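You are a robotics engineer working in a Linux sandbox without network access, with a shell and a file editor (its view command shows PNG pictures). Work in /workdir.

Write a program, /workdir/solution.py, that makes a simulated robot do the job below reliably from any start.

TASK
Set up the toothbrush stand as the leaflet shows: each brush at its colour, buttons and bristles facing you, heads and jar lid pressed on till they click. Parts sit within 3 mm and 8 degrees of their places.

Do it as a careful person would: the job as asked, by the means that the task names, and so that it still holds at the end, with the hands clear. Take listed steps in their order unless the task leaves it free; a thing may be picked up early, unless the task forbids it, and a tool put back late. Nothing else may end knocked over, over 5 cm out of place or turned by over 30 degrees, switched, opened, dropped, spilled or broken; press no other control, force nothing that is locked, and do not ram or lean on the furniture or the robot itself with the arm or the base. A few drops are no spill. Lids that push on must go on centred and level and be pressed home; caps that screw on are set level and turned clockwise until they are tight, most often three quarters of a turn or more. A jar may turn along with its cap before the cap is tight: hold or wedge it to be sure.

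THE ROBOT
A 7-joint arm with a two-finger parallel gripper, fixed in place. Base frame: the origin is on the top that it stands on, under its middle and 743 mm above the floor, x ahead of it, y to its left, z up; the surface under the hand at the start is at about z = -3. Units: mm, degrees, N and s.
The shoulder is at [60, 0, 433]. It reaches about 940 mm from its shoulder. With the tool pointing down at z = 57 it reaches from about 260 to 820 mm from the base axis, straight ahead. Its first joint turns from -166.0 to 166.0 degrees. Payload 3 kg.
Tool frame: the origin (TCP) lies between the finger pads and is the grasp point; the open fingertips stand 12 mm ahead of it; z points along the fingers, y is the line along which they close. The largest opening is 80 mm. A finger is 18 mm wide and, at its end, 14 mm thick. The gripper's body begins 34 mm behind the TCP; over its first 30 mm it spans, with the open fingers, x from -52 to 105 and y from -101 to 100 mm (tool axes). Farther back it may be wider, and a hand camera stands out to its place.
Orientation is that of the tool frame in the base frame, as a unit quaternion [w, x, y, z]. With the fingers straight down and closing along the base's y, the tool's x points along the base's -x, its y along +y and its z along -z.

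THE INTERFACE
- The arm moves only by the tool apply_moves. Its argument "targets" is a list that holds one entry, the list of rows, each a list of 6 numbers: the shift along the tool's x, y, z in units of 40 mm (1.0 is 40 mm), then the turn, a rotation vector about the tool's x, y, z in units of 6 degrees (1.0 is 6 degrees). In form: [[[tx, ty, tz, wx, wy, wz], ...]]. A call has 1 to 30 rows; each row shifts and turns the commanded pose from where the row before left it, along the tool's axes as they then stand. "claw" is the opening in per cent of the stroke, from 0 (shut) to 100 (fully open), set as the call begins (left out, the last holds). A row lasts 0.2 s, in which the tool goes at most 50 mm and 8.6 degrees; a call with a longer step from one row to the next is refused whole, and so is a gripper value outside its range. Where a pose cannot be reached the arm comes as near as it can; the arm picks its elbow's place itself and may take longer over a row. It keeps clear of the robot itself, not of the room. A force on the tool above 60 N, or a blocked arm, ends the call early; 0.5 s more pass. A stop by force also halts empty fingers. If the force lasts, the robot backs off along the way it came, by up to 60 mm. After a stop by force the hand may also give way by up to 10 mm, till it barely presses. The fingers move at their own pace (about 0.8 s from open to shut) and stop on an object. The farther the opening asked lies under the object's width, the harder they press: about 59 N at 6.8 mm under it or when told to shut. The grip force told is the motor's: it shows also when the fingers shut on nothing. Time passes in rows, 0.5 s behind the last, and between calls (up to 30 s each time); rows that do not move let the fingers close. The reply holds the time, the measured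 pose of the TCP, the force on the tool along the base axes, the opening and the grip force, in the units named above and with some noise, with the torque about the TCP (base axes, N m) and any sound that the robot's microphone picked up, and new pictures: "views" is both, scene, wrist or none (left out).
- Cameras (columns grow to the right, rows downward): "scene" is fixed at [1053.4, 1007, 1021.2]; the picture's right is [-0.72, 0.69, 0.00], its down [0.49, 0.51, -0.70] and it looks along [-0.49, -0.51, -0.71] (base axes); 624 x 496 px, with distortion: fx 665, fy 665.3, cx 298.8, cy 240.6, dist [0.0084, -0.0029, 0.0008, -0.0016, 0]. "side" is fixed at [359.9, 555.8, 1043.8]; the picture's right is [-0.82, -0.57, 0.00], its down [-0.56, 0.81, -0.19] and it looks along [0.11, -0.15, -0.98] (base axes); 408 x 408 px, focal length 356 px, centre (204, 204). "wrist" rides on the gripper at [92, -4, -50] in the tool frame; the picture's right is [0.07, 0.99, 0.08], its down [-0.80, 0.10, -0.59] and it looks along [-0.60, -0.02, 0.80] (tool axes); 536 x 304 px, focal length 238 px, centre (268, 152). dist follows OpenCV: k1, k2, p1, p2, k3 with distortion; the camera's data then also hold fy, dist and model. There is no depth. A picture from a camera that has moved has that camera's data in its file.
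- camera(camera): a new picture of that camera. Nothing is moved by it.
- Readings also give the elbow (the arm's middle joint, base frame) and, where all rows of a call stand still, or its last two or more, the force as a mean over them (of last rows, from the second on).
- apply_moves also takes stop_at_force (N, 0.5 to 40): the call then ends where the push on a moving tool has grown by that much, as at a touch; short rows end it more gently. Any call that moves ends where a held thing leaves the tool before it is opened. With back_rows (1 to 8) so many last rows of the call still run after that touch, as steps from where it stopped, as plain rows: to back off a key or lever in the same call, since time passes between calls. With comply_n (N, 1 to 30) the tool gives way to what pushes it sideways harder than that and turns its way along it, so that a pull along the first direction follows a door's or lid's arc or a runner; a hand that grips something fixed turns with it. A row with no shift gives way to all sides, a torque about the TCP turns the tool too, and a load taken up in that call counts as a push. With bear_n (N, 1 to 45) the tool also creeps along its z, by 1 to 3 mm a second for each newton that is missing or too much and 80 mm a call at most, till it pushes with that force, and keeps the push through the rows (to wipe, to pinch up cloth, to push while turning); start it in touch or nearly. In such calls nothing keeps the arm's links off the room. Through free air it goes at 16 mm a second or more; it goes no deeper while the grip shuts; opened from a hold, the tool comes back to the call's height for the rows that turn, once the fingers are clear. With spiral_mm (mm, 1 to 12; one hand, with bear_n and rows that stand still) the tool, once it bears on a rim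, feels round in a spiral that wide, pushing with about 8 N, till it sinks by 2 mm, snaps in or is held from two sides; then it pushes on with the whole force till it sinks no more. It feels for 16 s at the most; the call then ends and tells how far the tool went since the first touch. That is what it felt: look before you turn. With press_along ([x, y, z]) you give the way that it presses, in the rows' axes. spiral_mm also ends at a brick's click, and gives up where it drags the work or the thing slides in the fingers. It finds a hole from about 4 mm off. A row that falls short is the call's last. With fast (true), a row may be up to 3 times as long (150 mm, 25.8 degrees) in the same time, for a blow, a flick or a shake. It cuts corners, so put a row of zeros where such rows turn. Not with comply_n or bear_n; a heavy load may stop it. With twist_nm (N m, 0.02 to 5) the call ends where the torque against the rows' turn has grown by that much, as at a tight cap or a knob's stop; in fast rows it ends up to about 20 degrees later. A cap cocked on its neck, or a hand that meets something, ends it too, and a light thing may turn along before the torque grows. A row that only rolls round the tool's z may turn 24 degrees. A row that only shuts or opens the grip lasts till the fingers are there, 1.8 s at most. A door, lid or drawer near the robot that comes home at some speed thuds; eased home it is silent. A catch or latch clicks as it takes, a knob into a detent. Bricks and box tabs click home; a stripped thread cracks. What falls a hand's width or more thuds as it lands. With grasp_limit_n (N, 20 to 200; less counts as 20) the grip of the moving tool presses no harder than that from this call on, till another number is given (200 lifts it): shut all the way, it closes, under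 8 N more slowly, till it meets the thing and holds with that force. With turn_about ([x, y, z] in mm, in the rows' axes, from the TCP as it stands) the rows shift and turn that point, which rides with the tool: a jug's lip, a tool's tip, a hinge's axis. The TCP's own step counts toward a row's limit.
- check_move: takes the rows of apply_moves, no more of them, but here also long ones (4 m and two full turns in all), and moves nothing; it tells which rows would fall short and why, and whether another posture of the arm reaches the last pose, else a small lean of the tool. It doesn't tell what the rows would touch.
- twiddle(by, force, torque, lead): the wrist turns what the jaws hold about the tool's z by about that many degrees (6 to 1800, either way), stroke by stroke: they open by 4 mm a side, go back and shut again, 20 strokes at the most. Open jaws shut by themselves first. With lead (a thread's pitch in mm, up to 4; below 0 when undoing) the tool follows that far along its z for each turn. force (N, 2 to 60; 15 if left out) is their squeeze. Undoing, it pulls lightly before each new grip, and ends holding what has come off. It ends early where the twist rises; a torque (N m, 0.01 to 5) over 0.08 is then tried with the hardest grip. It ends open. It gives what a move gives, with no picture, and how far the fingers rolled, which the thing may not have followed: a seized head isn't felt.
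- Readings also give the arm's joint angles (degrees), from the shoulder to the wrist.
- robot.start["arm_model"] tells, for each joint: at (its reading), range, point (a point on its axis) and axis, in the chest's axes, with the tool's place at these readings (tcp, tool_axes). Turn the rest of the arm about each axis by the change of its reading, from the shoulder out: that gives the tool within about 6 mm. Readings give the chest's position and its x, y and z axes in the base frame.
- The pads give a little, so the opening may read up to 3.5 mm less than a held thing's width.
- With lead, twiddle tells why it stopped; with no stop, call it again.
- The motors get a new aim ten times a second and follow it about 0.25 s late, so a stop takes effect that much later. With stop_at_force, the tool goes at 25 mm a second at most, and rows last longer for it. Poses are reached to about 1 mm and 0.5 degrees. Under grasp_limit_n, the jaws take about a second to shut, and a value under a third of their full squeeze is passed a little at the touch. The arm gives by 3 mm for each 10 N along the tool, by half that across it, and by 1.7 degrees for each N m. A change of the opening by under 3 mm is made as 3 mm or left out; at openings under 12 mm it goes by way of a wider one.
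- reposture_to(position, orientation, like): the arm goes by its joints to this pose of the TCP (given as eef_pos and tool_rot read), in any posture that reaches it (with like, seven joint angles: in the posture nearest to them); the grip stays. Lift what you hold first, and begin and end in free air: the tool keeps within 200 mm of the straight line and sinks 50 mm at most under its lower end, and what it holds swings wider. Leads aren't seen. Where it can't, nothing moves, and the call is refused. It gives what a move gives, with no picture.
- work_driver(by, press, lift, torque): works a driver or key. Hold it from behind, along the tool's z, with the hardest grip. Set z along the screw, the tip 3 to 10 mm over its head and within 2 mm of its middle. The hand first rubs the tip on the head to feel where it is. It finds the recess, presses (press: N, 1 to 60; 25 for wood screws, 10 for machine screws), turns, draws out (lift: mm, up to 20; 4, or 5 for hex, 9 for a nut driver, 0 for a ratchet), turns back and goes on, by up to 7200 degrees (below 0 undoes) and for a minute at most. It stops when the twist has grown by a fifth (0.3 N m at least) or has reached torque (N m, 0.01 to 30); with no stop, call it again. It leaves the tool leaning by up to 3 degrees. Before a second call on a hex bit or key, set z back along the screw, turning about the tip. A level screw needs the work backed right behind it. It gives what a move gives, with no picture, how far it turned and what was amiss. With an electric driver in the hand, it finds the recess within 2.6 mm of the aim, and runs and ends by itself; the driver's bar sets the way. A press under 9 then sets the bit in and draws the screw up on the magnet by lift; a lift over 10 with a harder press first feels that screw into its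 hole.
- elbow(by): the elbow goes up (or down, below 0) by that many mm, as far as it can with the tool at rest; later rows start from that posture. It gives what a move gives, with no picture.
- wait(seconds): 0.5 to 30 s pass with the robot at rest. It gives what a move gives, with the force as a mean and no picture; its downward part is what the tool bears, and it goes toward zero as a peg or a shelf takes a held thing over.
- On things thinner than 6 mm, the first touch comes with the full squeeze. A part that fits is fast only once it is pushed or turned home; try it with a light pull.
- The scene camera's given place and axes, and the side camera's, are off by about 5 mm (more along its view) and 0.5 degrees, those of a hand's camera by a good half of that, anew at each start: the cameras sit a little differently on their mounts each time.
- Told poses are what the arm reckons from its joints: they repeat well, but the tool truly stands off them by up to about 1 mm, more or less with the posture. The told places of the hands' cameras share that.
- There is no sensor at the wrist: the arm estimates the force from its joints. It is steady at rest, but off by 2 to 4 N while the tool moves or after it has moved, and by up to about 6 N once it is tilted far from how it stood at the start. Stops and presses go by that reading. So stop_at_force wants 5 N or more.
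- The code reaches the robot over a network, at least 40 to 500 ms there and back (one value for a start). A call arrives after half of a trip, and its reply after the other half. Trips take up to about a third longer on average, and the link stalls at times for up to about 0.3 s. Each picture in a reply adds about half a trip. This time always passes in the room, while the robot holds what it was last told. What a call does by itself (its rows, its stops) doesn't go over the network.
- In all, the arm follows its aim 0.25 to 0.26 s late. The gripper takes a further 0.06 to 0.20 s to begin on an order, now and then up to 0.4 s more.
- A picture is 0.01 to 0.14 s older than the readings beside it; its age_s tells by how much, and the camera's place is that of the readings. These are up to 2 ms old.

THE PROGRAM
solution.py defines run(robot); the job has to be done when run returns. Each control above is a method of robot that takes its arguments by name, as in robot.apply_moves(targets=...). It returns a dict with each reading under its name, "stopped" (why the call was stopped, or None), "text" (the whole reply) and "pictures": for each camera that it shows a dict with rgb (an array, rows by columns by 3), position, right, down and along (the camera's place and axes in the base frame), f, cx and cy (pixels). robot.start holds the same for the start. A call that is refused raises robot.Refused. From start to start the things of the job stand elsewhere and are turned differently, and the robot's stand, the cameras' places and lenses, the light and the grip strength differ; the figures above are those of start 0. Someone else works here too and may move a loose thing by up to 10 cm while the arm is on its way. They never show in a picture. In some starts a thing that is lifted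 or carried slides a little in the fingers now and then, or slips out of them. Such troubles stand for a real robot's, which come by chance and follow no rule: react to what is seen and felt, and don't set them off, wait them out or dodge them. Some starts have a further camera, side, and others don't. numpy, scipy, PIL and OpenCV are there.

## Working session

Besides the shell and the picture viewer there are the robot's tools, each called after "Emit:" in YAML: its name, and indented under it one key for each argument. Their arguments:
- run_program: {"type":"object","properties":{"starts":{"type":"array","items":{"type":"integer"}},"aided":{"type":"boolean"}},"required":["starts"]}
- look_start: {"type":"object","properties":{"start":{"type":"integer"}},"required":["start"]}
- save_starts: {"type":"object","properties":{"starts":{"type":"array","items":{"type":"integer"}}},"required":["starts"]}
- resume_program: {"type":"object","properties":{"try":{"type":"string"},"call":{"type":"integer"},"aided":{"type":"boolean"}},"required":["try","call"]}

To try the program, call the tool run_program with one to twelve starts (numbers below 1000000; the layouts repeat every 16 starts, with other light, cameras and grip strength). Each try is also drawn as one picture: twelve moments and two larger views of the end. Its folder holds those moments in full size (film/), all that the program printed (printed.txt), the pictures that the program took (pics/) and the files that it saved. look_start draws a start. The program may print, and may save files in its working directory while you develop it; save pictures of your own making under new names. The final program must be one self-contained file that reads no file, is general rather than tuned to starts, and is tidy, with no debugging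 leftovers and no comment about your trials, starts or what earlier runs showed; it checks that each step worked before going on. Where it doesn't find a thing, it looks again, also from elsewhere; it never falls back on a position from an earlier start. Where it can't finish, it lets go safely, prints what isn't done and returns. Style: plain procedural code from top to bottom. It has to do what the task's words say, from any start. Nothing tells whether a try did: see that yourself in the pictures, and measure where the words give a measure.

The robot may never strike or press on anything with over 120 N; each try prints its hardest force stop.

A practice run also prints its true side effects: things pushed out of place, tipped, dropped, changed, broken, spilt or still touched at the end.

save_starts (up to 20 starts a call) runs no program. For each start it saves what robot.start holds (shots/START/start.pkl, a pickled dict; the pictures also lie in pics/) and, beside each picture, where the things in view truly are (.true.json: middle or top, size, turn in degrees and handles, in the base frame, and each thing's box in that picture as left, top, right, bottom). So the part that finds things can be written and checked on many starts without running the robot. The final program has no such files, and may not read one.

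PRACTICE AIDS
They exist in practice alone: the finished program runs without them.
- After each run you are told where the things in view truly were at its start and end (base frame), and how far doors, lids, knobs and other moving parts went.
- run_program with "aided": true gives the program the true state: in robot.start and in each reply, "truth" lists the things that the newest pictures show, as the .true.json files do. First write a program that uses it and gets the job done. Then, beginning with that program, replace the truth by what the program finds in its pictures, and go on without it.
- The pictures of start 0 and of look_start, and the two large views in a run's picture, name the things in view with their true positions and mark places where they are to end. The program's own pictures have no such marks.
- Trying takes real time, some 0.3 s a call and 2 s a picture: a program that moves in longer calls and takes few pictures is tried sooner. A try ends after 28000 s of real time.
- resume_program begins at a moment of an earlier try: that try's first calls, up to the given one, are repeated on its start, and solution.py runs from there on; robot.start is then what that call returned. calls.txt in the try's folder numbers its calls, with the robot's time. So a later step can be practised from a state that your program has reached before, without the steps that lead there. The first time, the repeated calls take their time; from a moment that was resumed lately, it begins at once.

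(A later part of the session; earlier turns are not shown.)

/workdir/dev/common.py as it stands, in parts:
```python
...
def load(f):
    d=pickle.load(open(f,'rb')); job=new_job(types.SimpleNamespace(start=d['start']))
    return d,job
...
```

Emit:
run_program:
  starts: [149,150,151,152,153,155,156,157,158,159,160,161]

```text
start 149: the program ran to its end; ended at 959 s after 366 calls; force stops 0; side effects: none; picture: runs/052_start149/film.png
truly, at the start (base frame, mm): toothbrush stand middle [361.0, 321.0, 12.0], turned 152.0 degrees; white brush rail middle [154.0, 547.0, 11.0], turned 26.0 degrees; red toothbrush handle middle [645.0, 93.0, 72.0], turned -78.0 degrees; red toothbrush head middle [667.0, 160.0, 39.0], turned -179.0 degrees; yellow toothbrush handle middle [502.0, 182.0, 72.0], turned 177.0 degrees; yellow toothbrush head middle [618.0, 183.0, 39.0], turned 156.0 degrees; green toothbrush handle middle [597.0, 123.0, 72.0], turned -32.0 degrees; green toothbrush head middle [590.0, 229.0, 39.0], turned 149.0 degrees; blue toothbrush handle middle [550.0, 152.0, 72.0], turned -116.0 degrees; blue toothbrush head middle [529.0, 228.0, 39.0], turned 136.0 degrees; teal rinsing cup middle [60.0, 646.0, 39.0], turned -109.0 degrees; pink toothpaste tube middle [90.0, 579.0, 57.0], turned 154.0 degrees; orange sand timer middle [120.0, 696.0, 38.0], turned -168.0 degrees; white floss pick jar middle [139.0, 617.0, 23.0], turned 111.0 degrees; bamboo jar lid middle [158.0, 735.0, 11.0], turned -165.0 degrees; brush stand leaflet middle [135.0, 226.0, 126.0], turned 134.0 degrees
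truly, at the end (base frame, mm): toothbrush stand middle [361.0, 321.0, 12.0], turned 152.0 degrees; white brush rail middle [343.0, 290.0, 18.0], turned 152.0 degrees; red toothbrush handle middle [419.0, 247.0, 79.0], turned 152.0 degrees; red toothbrush head middle [420.0, 249.0, 168.0], turned 154.0 degrees; yellow toothbrush handle middle [369.0, 274.0, 79.0], turned 151.0 degrees; yellow toothbrush head middle [370.0, 276.0, 168.0], turned 152.0 degrees; green toothbrush handle middle [316.0, 301.0, 79.0], turned 150.0 degrees; green toothbrush head middle [317.0, 303.0, 168.0], turned 152.0 degrees; blue toothbrush handle middle [265.0, 328.0, 79.0], turned 152.0 degrees; blue toothbrush head middle [266.0, 330.0, 168.0], turned 152.0 degrees; teal rinsing cup middle [457.0, 307.0, 47.0], turned 153.0 degrees; pink toothpaste tube middle [396.0, 338.0, 64.0], turned 152.0 degrees; orange sand timer middle [349.0, 365.0, 45.0], turned -112.0 degrees; white floss pick jar middle [294.0, 391.0, 31.0], turned 126.0 degrees; bamboo jar lid middle [294.0, 391.0, 53.0], turned -72.0 degrees; brush stand leaflet middle [135.0, 226.0, 126.0], turned 134.0 degrees
Setback: the lid is not where it was
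The stand is set up.

start 150: the program ran to its end; ended at 810 s after 340 calls; force stops 0; side effects: none; picture: runs/052_start150/film.png
truly, at the start (base frame, mm): toothbrush stand middle [443.0, 336.0, 14.0], turned -175.0 degrees; white brush rail middle [177.0, 350.0, 13.0], turned 104.0 degrees; red toothbrush handle middle [630.0, 213.0, 75.0], turned -143.0 degrees; red toothbrush head middle [821.0, 208.0, 42.0], turned 148.0 degrees; yellow toothbrush handle middle [735.0, 169.0, 75.0], turned -22.0 degrees; yellow toothbrush head middle [654.0, 256.0, 42.0], turned -170.0 degrees; green toothbrush handle middle [788.0, 147.0, 75.0], turned 180.0 degrees; green toothbrush head middle [785.0, 228.0, 42.0], turned 162.0 degrees; blue toothbrush handle middle [683.0, 191.0, 75.0], turned 48.0 degrees; blue toothbrush head middle [686.0, 250.0, 42.0], turned 171.0 degrees; teal rinsing cup middle [47.0, 260.0, 42.0], turned -77.0 degrees; pink toothpaste tube middle [143.0, 271.0, 60.0], turned 96.0 degrees; orange sand timer middle [21.0, 311.0, 41.0], turned -47.0 degrees; white floss pick jar middle [77.0, 365.0, 26.0], turned 146.0 degrees; bamboo jar lid middle [32.0, 413.0, 13.0], turned -4.0 degrees; brush stand leaflet middle [437.0, -39.0, 127.0], turned 166.0 degrees
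truly, at the end (base frame, mm): toothbrush stand middle [443.0, 336.0, 14.0], turned -175.0 degrees; white brush rail middle [446.0, 300.0, 20.0], turned -175.0 degrees; red toothbrush handle middle [535.0, 304.0, 83.0], turned -177.0 degrees; red toothbrush head middle [535.0, 306.0, 173.0], turned -175.0 degrees; yellow toothbrush handle middle [476.0, 299.0, 83.0], turned -175.0 degrees; yellow toothbrush head middle [475.0, 301.0, 173.0], turned -176.0 degrees; green toothbrush handle middle [417.0, 295.0, 83.0], turned -175.0 degrees; green toothbrush head middle [417.0, 297.0, 173.0], turned -176.0 degrees; blue toothbrush handle middle [358.0, 289.0, 83.0], turned -176.0 degrees; blue toothbrush head middle [358.0, 292.0, 173.0], turned -176.0 degrees; teal rinsing cup middle [534.0, 377.0, 50.0], turned -112.0 degrees; pink toothpaste tube middle [465.0, 370.0, 68.0], turned -175.0 degrees; orange sand timer middle [409.0, 366.0, 48.0], turned 67.0 degrees; white floss pick jar middle [347.0, 362.0, 33.0], turned -170.0 degrees; bamboo jar lid middle [347.0, 362.0, 56.0], turned 141.0 degrees; rinsing things board middle [115.0, 335.0, 0.0], turned -165.0 degrees
The stand is set up.

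start 151: the program ran to its end; ended at 757 s after 345 calls; force stops 0; side effects: none; picture: runs/052_start151/film.png
truly, at the start (base frame, mm): toothbrush stand middle [466.0, 294.0, 17.0], turned 121.0 degrees; white brush rail middle [267.0, 476.0, 16.0], turned 35.0 degrees; red toothbrush handle middle [568.0, 117.0, 75.0], turned -47.0 degrees; red toothbrush head middle [648.0, 105.0, 43.0], turned 94.0 degrees; yellow toothbrush handle middle [601.0, 74.0, 75.0], turned -69.0 degrees; yellow toothbrush head middle [734.0, 40.0, 43.0], turned 120.0 degrees; green toothbrush handle middle [668.0, -10.0, 75.0], turned 116.0 degrees; green toothbrush head middle [610.0, 151.0, 43.0], turned 123.0 degrees; blue toothbrush handle middle [635.0, 32.0, 75.0], turned -101.0 degrees; blue toothbrush head middle [689.0, 105.0, 43.0], turned 124.0 degrees; teal rinsing cup middle [167.0, 587.0, 43.0], turned -117.0 degrees; pink toothpaste tube middle [202.0, 525.0, 61.0], turned -113.0 degrees; orange sand timer middle [242.0, 628.0, 42.0], turned -166.0 degrees; white floss pick jar middle [251.0, 560.0, 28.0], turned -74.0 degrees; bamboo jar lid middle [289.0, 653.0, 16.0], turned -175.0 degrees; brush stand leaflet middle [319.0, 66.0, 132.0], turned 127.0 degrees
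truly, at the end (base frame, mm): toothbrush stand middle [466.0, 294.0, 17.0], turned 121.0 degrees; white brush rail middle [437.0, 277.0, 23.0], turned 121.0 degrees; red toothbrush handle middle [477.0, 204.0, 82.0], turned 121.0 degrees; red toothbrush head middle [479.0, 205.0, 168.0], turned 121.0 degrees; yellow toothbrush handle middle [448.0, 252.0, 82.0], turned 121.0 degrees; yellow toothbrush head middle [450.0, 253.0, 167.0], turned 121.0 degrees; green toothbrush handle middle [421.0, 299.0, 82.0], turned 119.0 degrees; green toothbrush head middle [423.0, 300.0, 167.0], turned 121.0 degrees; blue toothbrush handle middle [393.0, 347.0, 82.0], turned 123.0 degrees; blue toothbrush head middle [395.0, 348.0, 167.0], turned 122.0 degrees; teal rinsing cup middle [538.0, 234.0, 50.0], turned 144.0 degrees; pink toothpaste tube middle [504.0, 289.0, 68.0], turned -59.0 degrees; orange sand timer middle [477.0, 335.0, 49.0], turned 153.0 degrees; white floss pick jar middle [448.0, 386.0, 35.0], turned -92.0 degrees; bamboo jar lid middle [448.0, 386.0, 57.0], turned 85.0 degrees; brush stand leaflet middle [319.0, 66.0, 132.0], turned 127.0 degrees
Setback: the lid is not where it was
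The stand is set up.

start 152: the program ran to its end; ended at 761 s after 345 calls; force stops 0; side effects: none; picture: runs/052_start152/film.png
truly, at the start (base frame, mm): toothbrush stand middle [389.0, 370.0, 11.0], turned 145.0 degrees; white brush rail middle [260.0, 576.0, 10.0], turned 49.0 degrees; red toothbrush handle middle [525.0, 182.0, 71.0], turned 120.0 degrees; red toothbrush head middle [659.0, 129.0, 38.0], turned 135.0 degrees; yellow toothbrush handle middle [633.0, 53.0, 71.0], turned 156.0 degrees; yellow toothbrush head middle [701.0, 114.0, 38.0], turned 152.0 degrees; green toothbrush handle middle [597.0, 96.0, 71.0], turned -54.0 degrees; green toothbrush head middle [613.0, 213.0, 38.0], turned 141.0 degrees; blue toothbrush handle middle [561.0, 139.0, 71.0], turned -130.0 degrees; blue toothbrush head middle [579.0, 215.0, 38.0], turned 80.0 degrees; teal rinsing cup middle [120.0, 631.0, 39.0], turned 130.0 degrees; pink toothpaste tube middle [189.0, 581.0, 56.0], turned -2.0 degrees; orange sand timer middle [141.0, 688.0, 37.0], turned 64.0 degrees; white floss pick jar middle [218.0, 657.0, 23.0], turned 54.0 degrees; bamboo jar lid middle [233.0, 728.0, 10.0], turned 27.0 degrees; toothbrush board middle [601.0, 136.0, 3.0], turned 130.0 degrees
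truly, at the end (base frame, mm): toothbrush stand middle [389.0, 371.0, 11.0], turned 145.0 degrees; white brush rail middle [369.0, 341.0, 17.0], turned 145.0 degrees; red toothbrush handle middle [440.0, 290.0, 78.0], turned 145.0 degrees; red toothbrush head middle [441.0, 291.0, 167.0], turned 145.0 degrees; yellow toothbrush handle middle [392.0, 322.0, 78.0], turned 147.0 degrees; yellow toothbrush head middle [393.0, 324.0, 167.0], turned 145.0 degrees; green toothbrush handle middle [343.0, 354.0, 78.0], turned 143.0 degrees; green toothbrush head middle [344.0, 356.0, 167.0], turned 145.0 degrees; blue toothbrush handle middle [295.0, 388.0, 78.0], turned 146.0 degrees; blue toothbrush head middle [296.0, 390.0, 167.0], turned 145.0 degrees; teal rinsing cup middle [482.0, 344.0, 46.0], turned 96.0 degrees; pink toothpaste tube middle [427.0, 383.0, 63.0], turned -34.0 degrees; orange sand timer middle [382.0, 414.0, 44.0], turned 107.0 degrees; white floss pick jar middle [332.0, 449.0, 30.0], turned 93.0 degrees; bamboo jar lid middle [332.0, 449.0, 52.0], turned 85.0 degrees; brush stand leaflet middle [157.0, 258.0, 125.0], turned 135.0 degrees
The stand is set up.

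start 153: the program ran to its end; ended at 765 s after 340 calls; force stops 0; side effects: none; picture: runs/052_start153/film.png
truly, at the start (base frame, mm): toothbrush stand middle [462.0, 244.0, 11.0], turned 152.0 degrees; white brush rail middle [232.0, 410.0, 9.0], turned 44.0 degrees; red toothbrush handle middle [690.0, 91.0, 72.0], turned 34.0 degrees; red toothbrush head middle [814.0, 110.0, 39.0], turned 118.0 degrees; yellow toothbrush handle middle [800.0, 60.0, 72.0], turned 159.0 degrees; yellow toothbrush head middle [727.0, 162.0, 39.0], turned 166.0 degrees; green toothbrush handle middle [745.0, 76.0, 72.0], turned -32.0 degrees; green toothbrush head middle [655.0, 194.0, 39.0], turned -164.0 degrees; blue toothbrush handle middle [635.0, 107.0, 72.0], turned -140.0 degrees; blue toothbrush head middle [778.0, 155.0, 39.0], turned 155.0 degrees; teal rinsing cup middle [92.0, 469.0, 39.0], turned 144.0 degrees; pink toothpaste tube middle [140.0, 423.0, 57.0], turned -31.0 degrees; orange sand timer middle [140.0, 513.0, 37.0], turned 43.0 degrees; white floss pick jar middle [184.0, 469.0, 22.0], turned 149.0 degrees; bamboo jar lid middle [214.0, 553.0, 9.0], turned 27.0 degrees; brush stand leaflet middle [403.0, -20.0, 124.0], turned 146.0 degrees
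truly, at the end (base frame, mm): toothbrush stand middle [462.0, 245.0, 11.0], turned 152.0 degrees; white brush rail middle [445.0, 213.0, 17.0], turned 152.0 degrees; red toothbrush handle middle [522.0, 169.0, 80.0], turned 152.0 degrees; red toothbrush head middle [524.0, 170.0, 170.0], turned 150.0 degrees; yellow toothbrush handle middle [470.0, 197.0, 80.0], turned 150.0 degrees; yellow toothbrush head middle [471.0, 199.0, 170.0], turned 152.0 degrees; green toothbrush handle middle [419.0, 224.0, 80.0], turned 154.0 degrees; green toothbrush head middle [420.0, 226.0, 170.0], turned 152.0 degrees; blue toothbrush handle middle [366.0, 253.0, 80.0], turned 151.0 degrees; blue toothbrush head middle [367.0, 255.0, 170.0], turned 150.0 degrees; teal rinsing cup middle [560.0, 229.0, 46.0], turned 75.0 degrees; pink toothpaste tube middle [499.0, 261.0, 65.0], turned -29.0 degrees; orange sand timer middle [450.0, 289.0, 45.0], turned 30.0 degrees; white floss pick jar middle [395.0, 317.0, 30.0], turned -141.0 degrees; bamboo jar lid middle [395.0, 317.0, 53.0], turned 28.0 degrees; brush stand leaflet middle [403.0, -20.0, 124.0], turned 146.0 degrees
The stand is set up.

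start 155: the program ran to its end; ended at 838 s after 361 calls; force stops 0; side effects: none; picture: runs/052_start155/film.png
truly, at the start (base frame, mm): toothbrush stand middle [483.0, 176.0, 15.0], turned 146.0 degrees; white brush rail middle [371.0, 399.0, 14.0], turned 61.0 degrees; red toothbrush handle middle [805.0, 1.0, 73.0], turned 46.0 degrees; red toothbrush head middle [776.0, 108.0, 41.0], turned 134.0 degrees; yellow toothbrush handle middle [759.0, 31.0, 73.0], turned -57.0 degrees; yellow toothbrush head middle [729.0, 120.0, 41.0], turned 158.0 degrees; green toothbrush handle middle [714.0, 61.0, 73.0], turned 135.0 degrees; green toothbrush head middle [827.0, 49.0, 41.0], turned 133.0 degrees; blue toothbrush handle middle [669.0, 90.0, 73.0], turned 61.0 degrees; blue toothbrush head middle [701.0, 133.0, 41.0], turned 123.0 degrees; teal rinsing cup middle [206.0, 408.0, 41.0], turned -158.0 degrees; pink toothpaste tube middle [277.0, 376.0, 59.0], turned 169.0 degrees; orange sand timer middle [253.0, 504.0, 40.0], turned 138.0 degrees; white floss pick jar middle [289.0, 437.0, 26.0], turned 48.0 degrees; bamboo jar lid middle [316.0, 534.0, 14.0], turned -68.0 degrees; brush stand leaflet middle [366.0, 1.0, 129.0], turned 149.0 degrees
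truly, at the end (base frame, mm): toothbrush stand middle [483.0, 176.0, 15.0], turned 146.0 degrees; white brush rail middle [465.0, 148.0, 21.0], turned 146.0 degrees; red toothbrush handle middle [534.0, 99.0, 80.0], turned 146.0 degrees; red toothbrush head middle [535.0, 100.0, 166.0], turned 145.0 degrees; yellow toothbrush handle middle [486.0, 130.0, 80.0], turned 146.0 degrees; yellow toothbrush head middle [487.0, 132.0, 166.0], turned 146.0 degrees; green toothbrush handle middle [440.0, 161.0, 80.0], turned 146.0 degrees; green toothbrush head middle [441.0, 162.0, 166.0], turned 146.0 degrees; blue toothbrush handle middle [394.0, 192.0, 80.0], turned 146.0 degrees; blue toothbrush head middle [395.0, 194.0, 166.0], turned 147.0 degrees; teal rinsing cup middle [575.0, 152.0, 48.0], turned -1.0 degrees; pink toothpaste tube middle [520.0, 189.0, 66.0], turned 142.0 degrees; orange sand timer middle [477.0, 218.0, 47.0], turned -142.0 degrees; white floss pick jar middle [428.0, 252.0, 33.0], turned 52.0 degrees; bamboo jar lid middle [428.0, 252.0, 54.0], turned -23.0 degrees; brush stand leaflet middle [366.0, 1.0, 129.0], turned 149.0 degrees
Setback: the jar is not where it was
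The stand is set up.

start 156: the program ran to its end; ended at 729 s after 332 calls; force stops 0; side effects: none; picture: runs/052_start156/film.png
truly, at the start (base frame, mm): toothbrush stand middle [482.0, 161.0, 17.0], turned 118.0 degrees; white brush rail middle [392.0, 479.0, 16.0], turned 51.0 degrees; red toothbrush handle middle [650.0, -92.0, 75.0], turned 11.0 degrees; red toothbrush head middle [699.0, -80.0, 44.0], turned 121.0 degrees; yellow toothbrush handle middle [678.0, -138.0, 75.0], turned -83.0 degrees; yellow toothbrush head middle [647.0, 51.0, 44.0], turned 128.0 degrees; green toothbrush handle middle [592.0, 1.0, 75.0], turned 137.0 degrees; green toothbrush head middle [733.0, -93.0, 44.0], turned 133.0 degrees; blue toothbrush handle middle [605.0, -70.0, 75.0], turned 42.0 degrees; blue toothbrush head middle [670.0, 3.0, 44.0], turned 142.0 degrees; teal rinsing cup middle [244.0, 518.0, 43.0], turned 176.0 degrees; pink toothpaste tube middle [302.0, 465.0, 61.0], turned -174.0 degrees; orange sand timer middle [312.0, 573.0, 42.0], turned -82.0 degrees; white floss pick jar middle [353.0, 549.0, 28.0], turned 67.0 degrees; bamboo jar lid middle [384.0, 619.0, 16.0], turned -149.0 degrees; brush stand leaflet middle [213.0, 169.0, 131.0], turned 127.0 degrees
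truly, at the end (base frame, mm): toothbrush stand middle [482.0, 161.0, 17.0], turned 118.0 degrees; white brush rail middle [451.0, 145.0, 23.0], turned 118.0 degrees; red toothbrush handle middle [489.0, 70.0, 83.0], turned 119.0 degrees; red toothbrush head middle [490.0, 71.0, 169.0], turned 118.0 degrees; yellow toothbrush handle middle [461.0, 119.0, 83.0], turned 119.0 degrees; yellow toothbrush head middle [463.0, 120.0, 169.0], turned 118.0 degrees; green toothbrush handle middle [436.0, 169.0, 83.0], turned 118.0 degrees; green toothbrush head middle [437.0, 170.0, 169.0], turned 117.0 degrees; blue toothbrush handle middle [409.0, 217.0, 83.0], turned 116.0 degrees; blue toothbrush head middle [411.0, 218.0, 169.0], turned 119.0 degrees; teal rinsing cup middle [551.0, 97.0, 51.0], turned 114.0 degrees; pink toothpaste tube middle [520.0, 156.0, 68.0], turned -61.0 degrees; orange sand timer middle [495.0, 202.0, 49.0], turned 14.0 degrees; white floss pick jar middle [468.0, 255.0, 35.0], turned 135.0 degrees; bamboo jar lid middle [468.0, 255.0, 57.0], turned -40.0 degrees; brush stand leaflet middle [213.0, 169.0, 131.0], turned 127.0 degrees
The stand is set up.

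start 157: the program ran to its end; ended at 744 s after 330 calls; force stops 0; side effects: none; picture: runs/052_start157/film.png
truly, at the start (base frame, mm): toothbrush stand middle [491.0, 290.0, 13.0], turned 103.0 degrees; white brush rail middle [302.0, 506.0, 10.0], turned -83.0 degrees; red toothbrush handle middle [837.0, 132.0, 72.0], turned -98.0 degrees; red toothbrush head middle [724.0, 274.0, 40.0], turned 174.0 degrees; yellow toothbrush handle middle [744.0, 193.0, 72.0], turned 35.0 degrees; yellow toothbrush head middle [766.0, 235.0, 40.0], turned 140.0 degrees; green toothbrush handle middle [790.0, 163.0, 72.0], turned -20.0 degrees; green toothbrush head middle [810.0, 222.0, 40.0], turned 159.0 degrees; blue toothbrush handle middle [697.0, 224.0, 72.0], turned -22.0 degrees; blue toothbrush head middle [882.0, 204.0, 40.0], turned 168.0 degrees; teal rinsing cup middle [182.0, 446.0, 39.0], turned -125.0 degrees; pink toothpaste tube middle [250.0, 457.0, 57.0], turned -12.0 degrees; orange sand timer middle [144.0, 485.0, 37.0], turned -50.0 degrees; white floss pick jar middle [209.0, 524.0, 23.0], turned -65.0 degrees; bamboo jar lid middle [166.0, 590.0, 10.0], turned -169.0 degrees; brush stand leaflet middle [366.0, 74.0, 126.0], turned 144.0 degrees
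truly, at the end (base frame, mm): toothbrush stand middle [493.0, 291.0, 13.0], turned 103.0 degrees; white brush rail middle [458.0, 283.0, 18.0], turned 103.0 degrees; red toothbrush handle middle [474.0, 198.0, 79.0], turned 103.0 degrees; red toothbrush head middle [476.0, 198.0, 168.0], turned 103.0 degrees; yellow toothbrush handle middle [461.0, 254.0, 79.0], turned 104.0 degrees; yellow toothbrush head middle [463.0, 254.0, 168.0], turned 103.0 degrees; green toothbrush handle middle [450.0, 311.0, 79.0], turned 100.0 degrees; green toothbrush head middle [452.0, 311.0, 168.0], turned 103.0 degrees; blue toothbrush handle middle [437.0, 366.0, 79.0], turned 102.0 degrees; blue toothbrush head middle [439.0, 366.0, 168.0], turned 104.0 degrees; teal rinsing cup middle [544.0, 208.0, 47.0], turned -102.0 degrees; pink toothpaste tube middle [528.0, 274.0, 65.0], turned -77.0 degrees; orange sand timer middle [517.0, 328.0, 45.0], turned -57.0 degrees; white floss pick jar middle [503.0, 387.0, 31.0], turned -33.0 degrees; bamboo jar lid middle [503.0, 387.0, 53.0], turned -115.0 degrees; brush stand leaflet middle [366.0, 74.0, 126.0], turned 144.0 degrees
The stand is set up.

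start 158: the program ran to its end; ended at 784 s after 341 calls; force stops 0; side effects: none; picture: runs/052_start158/film.png
truly, at the start (base frame, mm): toothbrush stand middle [472.0, 322.0, 13.0], turned 168.0 degrees; white brush rail middle [268.0, 405.0, 12.0], turned 69.0 degrees; red toothbrush handle middle [731.0, 256.0, 71.0], turned -29.0 degrees; red toothbrush head middle [776.0, 310.0, 39.0], turned 162.0 degrees; yellow toothbrush handle middle [839.0, 238.0, 71.0], turned 115.0 degrees; yellow toothbrush head middle [714.0, 330.0, 39.0], turned 152.0 degrees; green toothbrush handle middle [678.0, 265.0, 71.0], turned 122.0 degrees; green toothbrush head middle [752.0, 332.0, 39.0], turned 176.0 degrees; blue toothbrush handle middle [785.0, 247.0, 71.0], turned 166.0 degrees; blue toothbrush head middle [851.0, 319.0, 39.0], turned 177.0 degrees; teal rinsing cup middle [113.0, 420.0, 40.0], turned -2.0 degrees; pink toothpaste tube middle [200.0, 412.0, 57.0], turned 167.0 degrees; orange sand timer middle [153.0, 502.0, 38.0], turned 73.0 degrees; white floss pick jar middle [216.0, 467.0, 24.0], turned 164.0 degrees; bamboo jar lid middle [194.0, 524.0, 12.0], turned 38.0 degrees; rinsing things board middle [199.0, 439.0, -1.0], turned 162.0 degrees
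truly, at the end (base frame, mm): toothbrush stand middle [472.0, 322.0, 13.0], turned 168.0 degrees; white brush rail middle [464.0, 288.0, 19.0], turned 168.0 degrees; red toothbrush handle middle [547.0, 268.0, 78.0], turned 169.0 degrees; red toothbrush head middle [548.0, 270.0, 164.0], turned 168.0 degrees; yellow toothbrush handle middle [491.0, 279.0, 78.0], turned 168.0 degrees; yellow toothbrush head middle [491.0, 281.0, 164.0], turned 168.0 degrees; green toothbrush handle middle [437.0, 291.0, 78.0], turned 172.0 degrees; green toothbrush head middle [437.0, 293.0, 164.0], turned 170.0 degrees; blue toothbrush handle middle [381.0, 303.0, 78.0], turned 166.0 degrees; blue toothbrush head middle [382.0, 305.0, 164.0], turned 168.0 degrees; teal rinsing cup middle [565.0, 335.0, 46.0], turned 147.0 degrees; pink toothpaste tube middle [500.0, 348.0, 64.0], turned 169.0 degrees; orange sand timer middle [448.0, 358.0, 45.0], turned 63.0 degrees; white floss pick jar middle [391.0, 371.0, 31.0], turned 103.0 degrees; bamboo jar lid middle [391.0, 371.0, 53.0], turned 77.0 degrees; brush stand leaflet middle [402.0, 73.0, 127.0], turned 162.0 degrees
The stand is set up.

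start 159: the program ran to its end; ended at 824 s after 358 calls; force stops 0; side effects: none; picture: runs/052_start159/film.png
truly, at the start (base frame, mm): toothbrush stand middle [458.0, 236.0, 15.0], turned -180.0 degrees; white brush rail middle [225.0, 338.0, 12.0], turned 108.0 degrees; red toothbrush handle middle [734.0, 238.0, 76.0], turned 35.0 degrees; red toothbrush head middle [843.0, 272.0, 43.0], turned 123.0 degrees; yellow toothbrush handle middle [681.0, 262.0, 76.0], turned 128.0 degrees; yellow toothbrush head middle [777.0, 298.0, 43.0], turned 157.0 degrees; green toothbrush handle middle [787.0, 214.0, 76.0], turned 48.0 degrees; green toothbrush head middle [876.0, 248.0, 43.0], turned 169.0 degrees; blue toothbrush handle middle [839.0, 191.0, 76.0], turned -42.0 degrees; blue toothbrush head middle [701.0, 333.0, 43.0], turned 161.0 degrees; teal rinsing cup middle [102.0, 294.0, 42.0], turned 20.0 degrees; pink toothpaste tube middle [171.0, 273.0, 60.0], turned 15.0 degrees; orange sand timer middle [79.0, 345.0, 40.0], turned -140.0 degrees; white floss pick jar middle [154.0, 355.0, 25.0], turned -8.0 degrees; bamboo jar lid middle [131.0, 427.0, 12.0], turned 119.0 degrees; rinsing things board middle [167.0, 336.0, 0.0], turned -174.0 degrees
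truly, at the end (base frame, mm): toothbrush stand middle [458.0, 236.0, 15.0], turned -180.0 degrees; white brush rail middle [458.0, 199.0, 21.0], turned -180.0 degrees; red toothbrush handle middle [548.0, 196.0, 84.0], turned -180.0 degrees; red toothbrush head middle [548.0, 198.0, 175.0], turned -179.0 degrees; yellow toothbrush handle middle [487.0, 196.0, 84.0], turned -179.0 degrees; yellow toothbrush head middle [487.0, 199.0, 175.0], turned -180.0 degrees; green toothbrush handle middle [428.0, 195.0, 84.0], turned -179.0 degrees; green toothbrush head middle [428.0, 198.0, 175.0], turned -179.0 degrees; blue toothbrush handle middle [367.0, 195.0, 84.0], turned 179.0 degrees; blue toothbrush head middle [367.0, 197.0, 175.0], turned 180.0 degrees; teal rinsing cup middle [553.0, 270.0, 50.0], turned -50.0 degrees; pink toothpaste tube middle [482.0, 269.0, 69.0], turned 0.0 degrees; orange sand timer middle [427.0, 269.0, 49.0], turned 26.0 degrees; white floss pick jar middle [364.0, 269.0, 34.0], turned 62.0 degrees; bamboo jar lid middle [364.0, 269.0, 57.0], turned 89.0 degrees; rinsing things board middle [167.0, 336.0, 0.0], turned -174.0 degrees
The stand is set up.

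start 160: the program ran to its end; ended at 855 s after 361 calls; force stops 0; side effects: none; picture: runs/052_start160/film.png
truly, at the start (base frame, mm): toothbrush stand middle [432.0, 279.0, 16.0], turned -154.0 degrees; white brush rail middle [206.0, 361.0, 15.0], turned 107.0 degrees; red toothbrush handle middle [677.0, 336.0, 77.0], turned -39.0 degrees; red toothbrush head middle [741.0, 437.0, 44.0], turned -176.0 degrees; yellow toothbrush handle middle [733.0, 349.0, 77.0], turned -162.0 degrees; yellow toothbrush head middle [629.0, 398.0, 44.0], turned -159.0 degrees; green toothbrush handle middle [621.0, 323.0, 77.0], turned -167.0 degrees; green toothbrush head middle [664.0, 391.0, 44.0], turned 170.0 degrees; blue toothbrush handle middle [789.0, 362.0, 77.0], turned 23.0 degrees; blue toothbrush head middle [721.0, 412.0, 44.0], turned -150.0 degrees; teal rinsing cup middle [62.0, 278.0, 44.0], turned -170.0 degrees; pink toothpaste tube middle [156.0, 282.0, 62.0], turned 40.0 degrees; orange sand timer middle [24.0, 339.0, 42.0], turned -50.0 degrees; white floss pick jar middle [97.0, 353.0, 27.0], turned 113.0 degrees; bamboo jar lid middle [54.0, 435.0, 15.0], turned 66.0 degrees; rinsing things board middle [122.0, 332.0, 2.0], turned -164.0 degrees
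truly, at the end (base frame, mm): toothbrush stand middle [433.0, 278.0, 16.0], turned -153.0 degrees; white brush rail middle [450.0, 245.0, 22.0], turned -153.0 degrees; red toothbrush handle middle [531.0, 283.0, 85.0], turned -147.0 degrees; red toothbrush head middle [530.0, 285.0, 176.0], turned -153.0 degrees; yellow toothbrush handle middle [479.0, 255.0, 85.0], turned -151.0 degrees; yellow toothbrush head middle [478.0, 257.0, 176.0], turned -153.0 degrees; green toothbrush handle middle [424.0, 229.0, 85.0], turned -154.0 degrees; green toothbrush head middle [423.0, 231.0, 176.0], turned -155.0 degrees; blue toothbrush handle middle [372.0, 202.0, 85.0], turned -153.0 degrees; blue toothbrush head middle [371.0, 204.0, 176.0], turned -154.0 degrees; teal rinsing cup middle [502.0, 349.0, 52.0], turned -162.0 degrees; pink toothpaste tube middle [440.0, 318.0, 70.0], turned -154.0 degrees; orange sand timer middle [389.0, 293.0, 50.0], turned 41.0 degrees; white floss pick jar middle [334.0, 264.0, 35.0], turned -151.0 degrees; bamboo jar lid middle [334.0, 264.0, 58.0], turned -77.0 degrees; brush stand leaflet middle [382.0, 46.0, 129.0], turned -171.0 degrees
The stand is set up.

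start 161: the program ran to its end; ended at 949 s after 362 calls; force stops 0; side effects: none; picture: runs/052_start161/film.png
truly, at the start (base frame, mm): toothbrush stand middle [398.0, 458.0, 11.0], turned -163.0 degrees; white brush rail middle [134.0, 428.0, 10.0], turned 83.0 degrees; red toothbrush handle middle [771.0, 418.0, 70.0], turned 87.0 degrees; red toothbrush head middle [649.0, 449.0, 38.0], turned -144.0 degrees; yellow toothbrush handle middle [660.0, 403.0, 70.0], turned 45.0 degrees; yellow toothbrush head middle [744.0, 515.0, 38.0], turned -147.0 degrees; green toothbrush handle middle [602.0, 365.0, 70.0], turned 15.0 degrees; green toothbrush head middle [609.0, 450.0, 38.0], turned -125.0 degrees; blue toothbrush handle middle [715.0, 410.0, 70.0], turned 117.0 degrees; blue toothbrush head middle [694.0, 494.0, 38.0], turned -173.0 degrees; teal rinsing cup middle [3.0, 381.0, 38.0], turned 62.0 degrees; pink toothpaste tube middle [66.0, 375.0, 56.0], turned 131.0 degrees; orange sand timer middle [8.0, 469.0, 36.0], turned -81.0 degrees; white floss pick jar middle [71.0, 468.0, 22.0], turned -12.0 degrees; bamboo jar lid middle [33.0, 525.0, 10.0], turned 71.0 degrees; brush stand leaflet middle [473.0, 136.0, 125.0], turned 174.0 degrees
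truly, at the end (base frame, mm): toothbrush stand middle [398.0, 458.0, 11.0], turned -163.0 degrees; white brush rail middle [408.0, 424.0, 17.0], turned -163.0 degrees; red toothbrush handle middle [491.0, 446.0, 78.0], turned -163.0 degrees; red toothbrush head middle [490.0, 448.0, 166.0], turned -163.0 degrees; yellow toothbrush handle middle [436.0, 431.0, 78.0], turned -164.0 degrees; yellow toothbrush head middle [435.0, 433.0, 166.0], turned -162.0 degrees; green toothbrush handle middle [382.0, 414.0, 78.0], turned -164.0 degrees; green toothbrush head middle [381.0, 416.0, 166.0], turned -163.0 degrees; blue toothbrush handle middle [326.0, 395.0, 78.0], turned -164.0 degrees; blue toothbrush head middle [325.0, 397.0, 166.0], turned -163.0 degrees; teal rinsing cup middle [476.0, 515.0, 45.0], turned 70.0 degrees; pink toothpaste tube middle [412.0, 495.0, 63.0], turned -163.0 degrees; orange sand timer middle [360.0, 479.0, 44.0], turned 36.0 degrees; white floss pick jar middle [302.0, 462.0, 29.0], turned 96.0 degrees; bamboo jar lid middle [302.0, 462.0, 52.0], turned 121.0 degrees; rinsing things board middle [63.0, 429.0, -3.0], turned 169.0 degrees
The stand is set up.
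```

View /workdir/runs/052_start160/film.png

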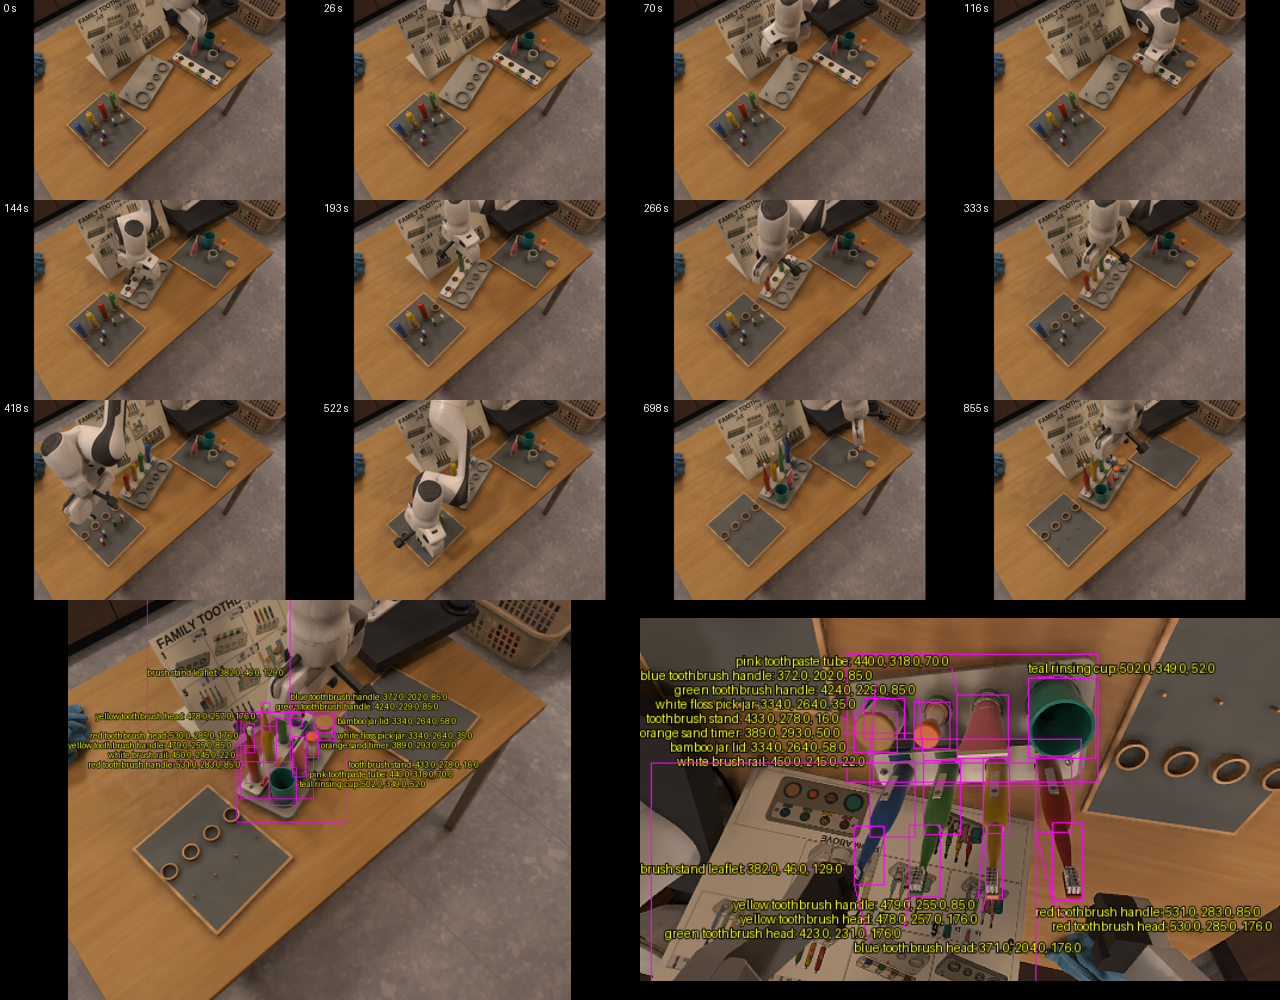

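```bash
cd /workdir && python - <<'E'
import glob, json, numpy as np, cv2
L={149:(294,391,53),150:(347,362,56),151:(448,386,57),152:(332,449,52),153:(395,317,53),155:(428,252,54),156:(468,255,57),157:(503,387,53),158:(391,371,53),159:(364,269,57),160:(334,264,58),161:(302,462,52)}
tiles=[]
for s,p in L.items():
    fs=sorted(glob.glob(f'runs/052_start{s}/pics/*wrist.png'))[-4]
    j=json.load(open(fs[:-4]+'.json')); im=cv2.imread(fs)
    if s==149: print(list(j))
    d=np.array(p)-np.array(j['position'])-(0,0,3)
    f=j.get('f') or j.get('fx'); z=d@j['along']; u=j['cx']+f*(d@j['right'])/z; v=j['cy']+f*(d@j['down'])/z
    t=cv2.resize(cv2.getRectSubPix(im,(110,100),(float(u),float(v))),None,fx=3,fy=3,interpolation=cv2.INTER_CUBIC)
    cv2.putText(t,str(s),(5,20),0,0.7,(0,0,255),2); tiles.append(t)
cv2.imwrite('v/lids052.png',np.vstack([np.hstack(tiles[i:i+4]) for i in (0,4,8)]))
E
cmp solution.py /tmp/final_052.py && echo same; grep -n -i -E "open\(|pickle|truth|imwrite|debug|TODO|start [0-9]|trial" solution.py | head; grep -n "print(" solution.py; sed -n 1,25p solution.py
```

```text
['position', 'right', 'down', 'along', 'f', 'cx', 'cy', 'age_s']
same
2082:            print("Setback:", trouble)
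2093:        print("Stopped:", trouble)
2098:    print("Not fitted: " + ", ".join(left) if left else "The stand is set up.")
"""Sets up the family toothbrush stand in the leaflet's order.

The hand camera surveys the table and is calibrated from those pictures. Every part is found
by its colour, measured by fitting its outline, gripped in a way that clears its neighbours,
measured again in the fingers, set down by feel and checked in a last picture.
Units are mm, degrees and N. A pose is a 4 x 4 matrix.
"""
from contextlib import suppress
from functools import cache
from itertools import combinations, product

import cv2
import numpy as np
from scipy.ndimage import maximum_filter
from scipy.optimize import least_squares, linear_sum_assignment
from scipy.spatial import KDTree
from scipy.spatial.transform import Rotation

STRAIGHTEST_ELBOW = 36.0    # the arm is not stretched beyond this angle of its middle joint
ARM_RADIUS = 75.0           # round the elbow, the forearm and the wrist
STILL_THERE = 0.32          # the trust from which a part counts as not moved,
FOUND, SURE = 0.45, 0.68    # as found anew, and from which the search for it ends
TABLE_REACH = 560.0         # parts are looked for this far round the stand
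MAP_REACH, MAP_CELL = 1200.0, 4.0    # of the maps, which look down on the room round the robot
LEAST_PLAY = 8.0            # the fingers open at least this much wider than a part
```

View /workdir/v/lids052.png

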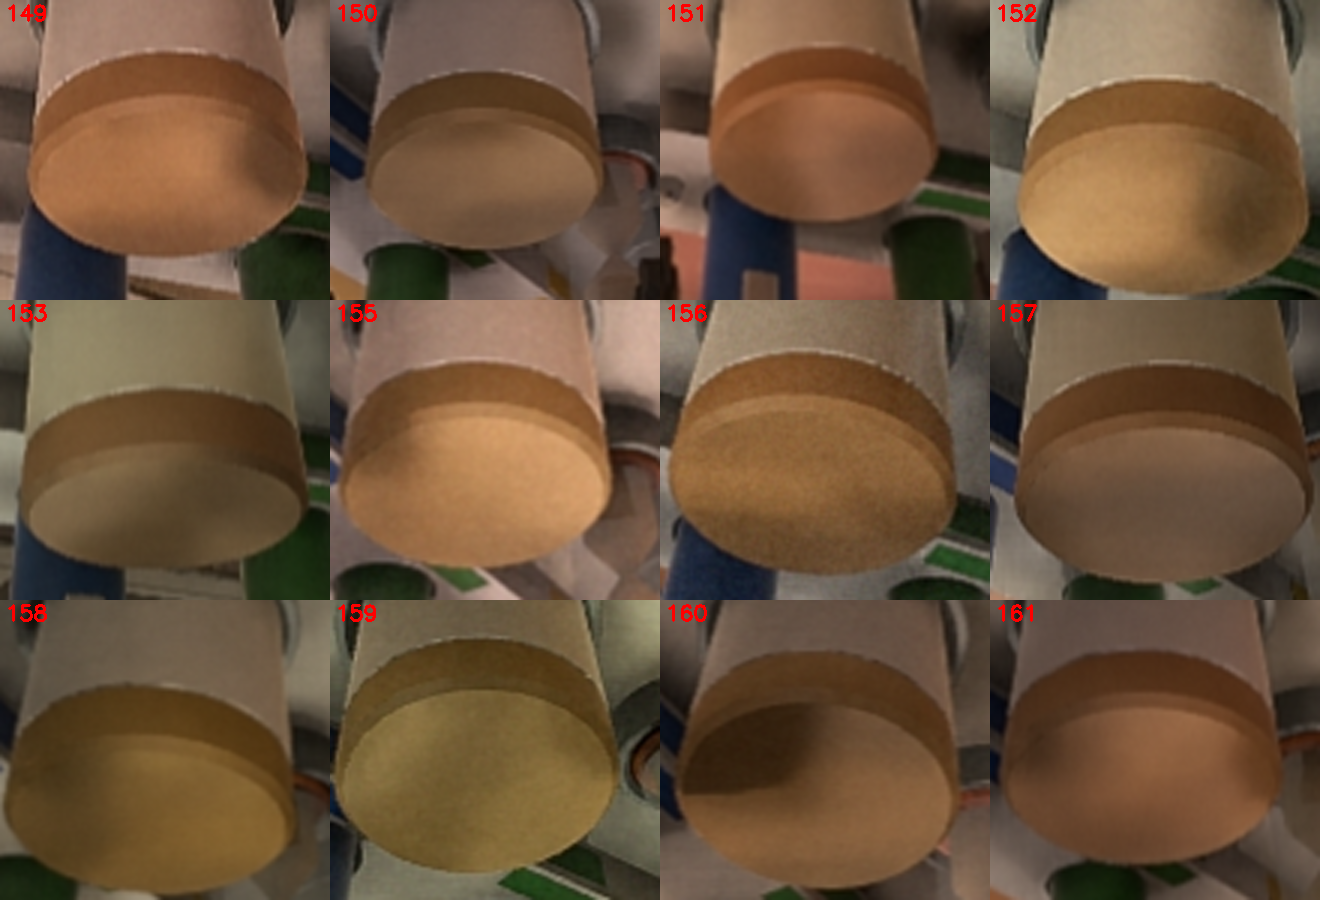

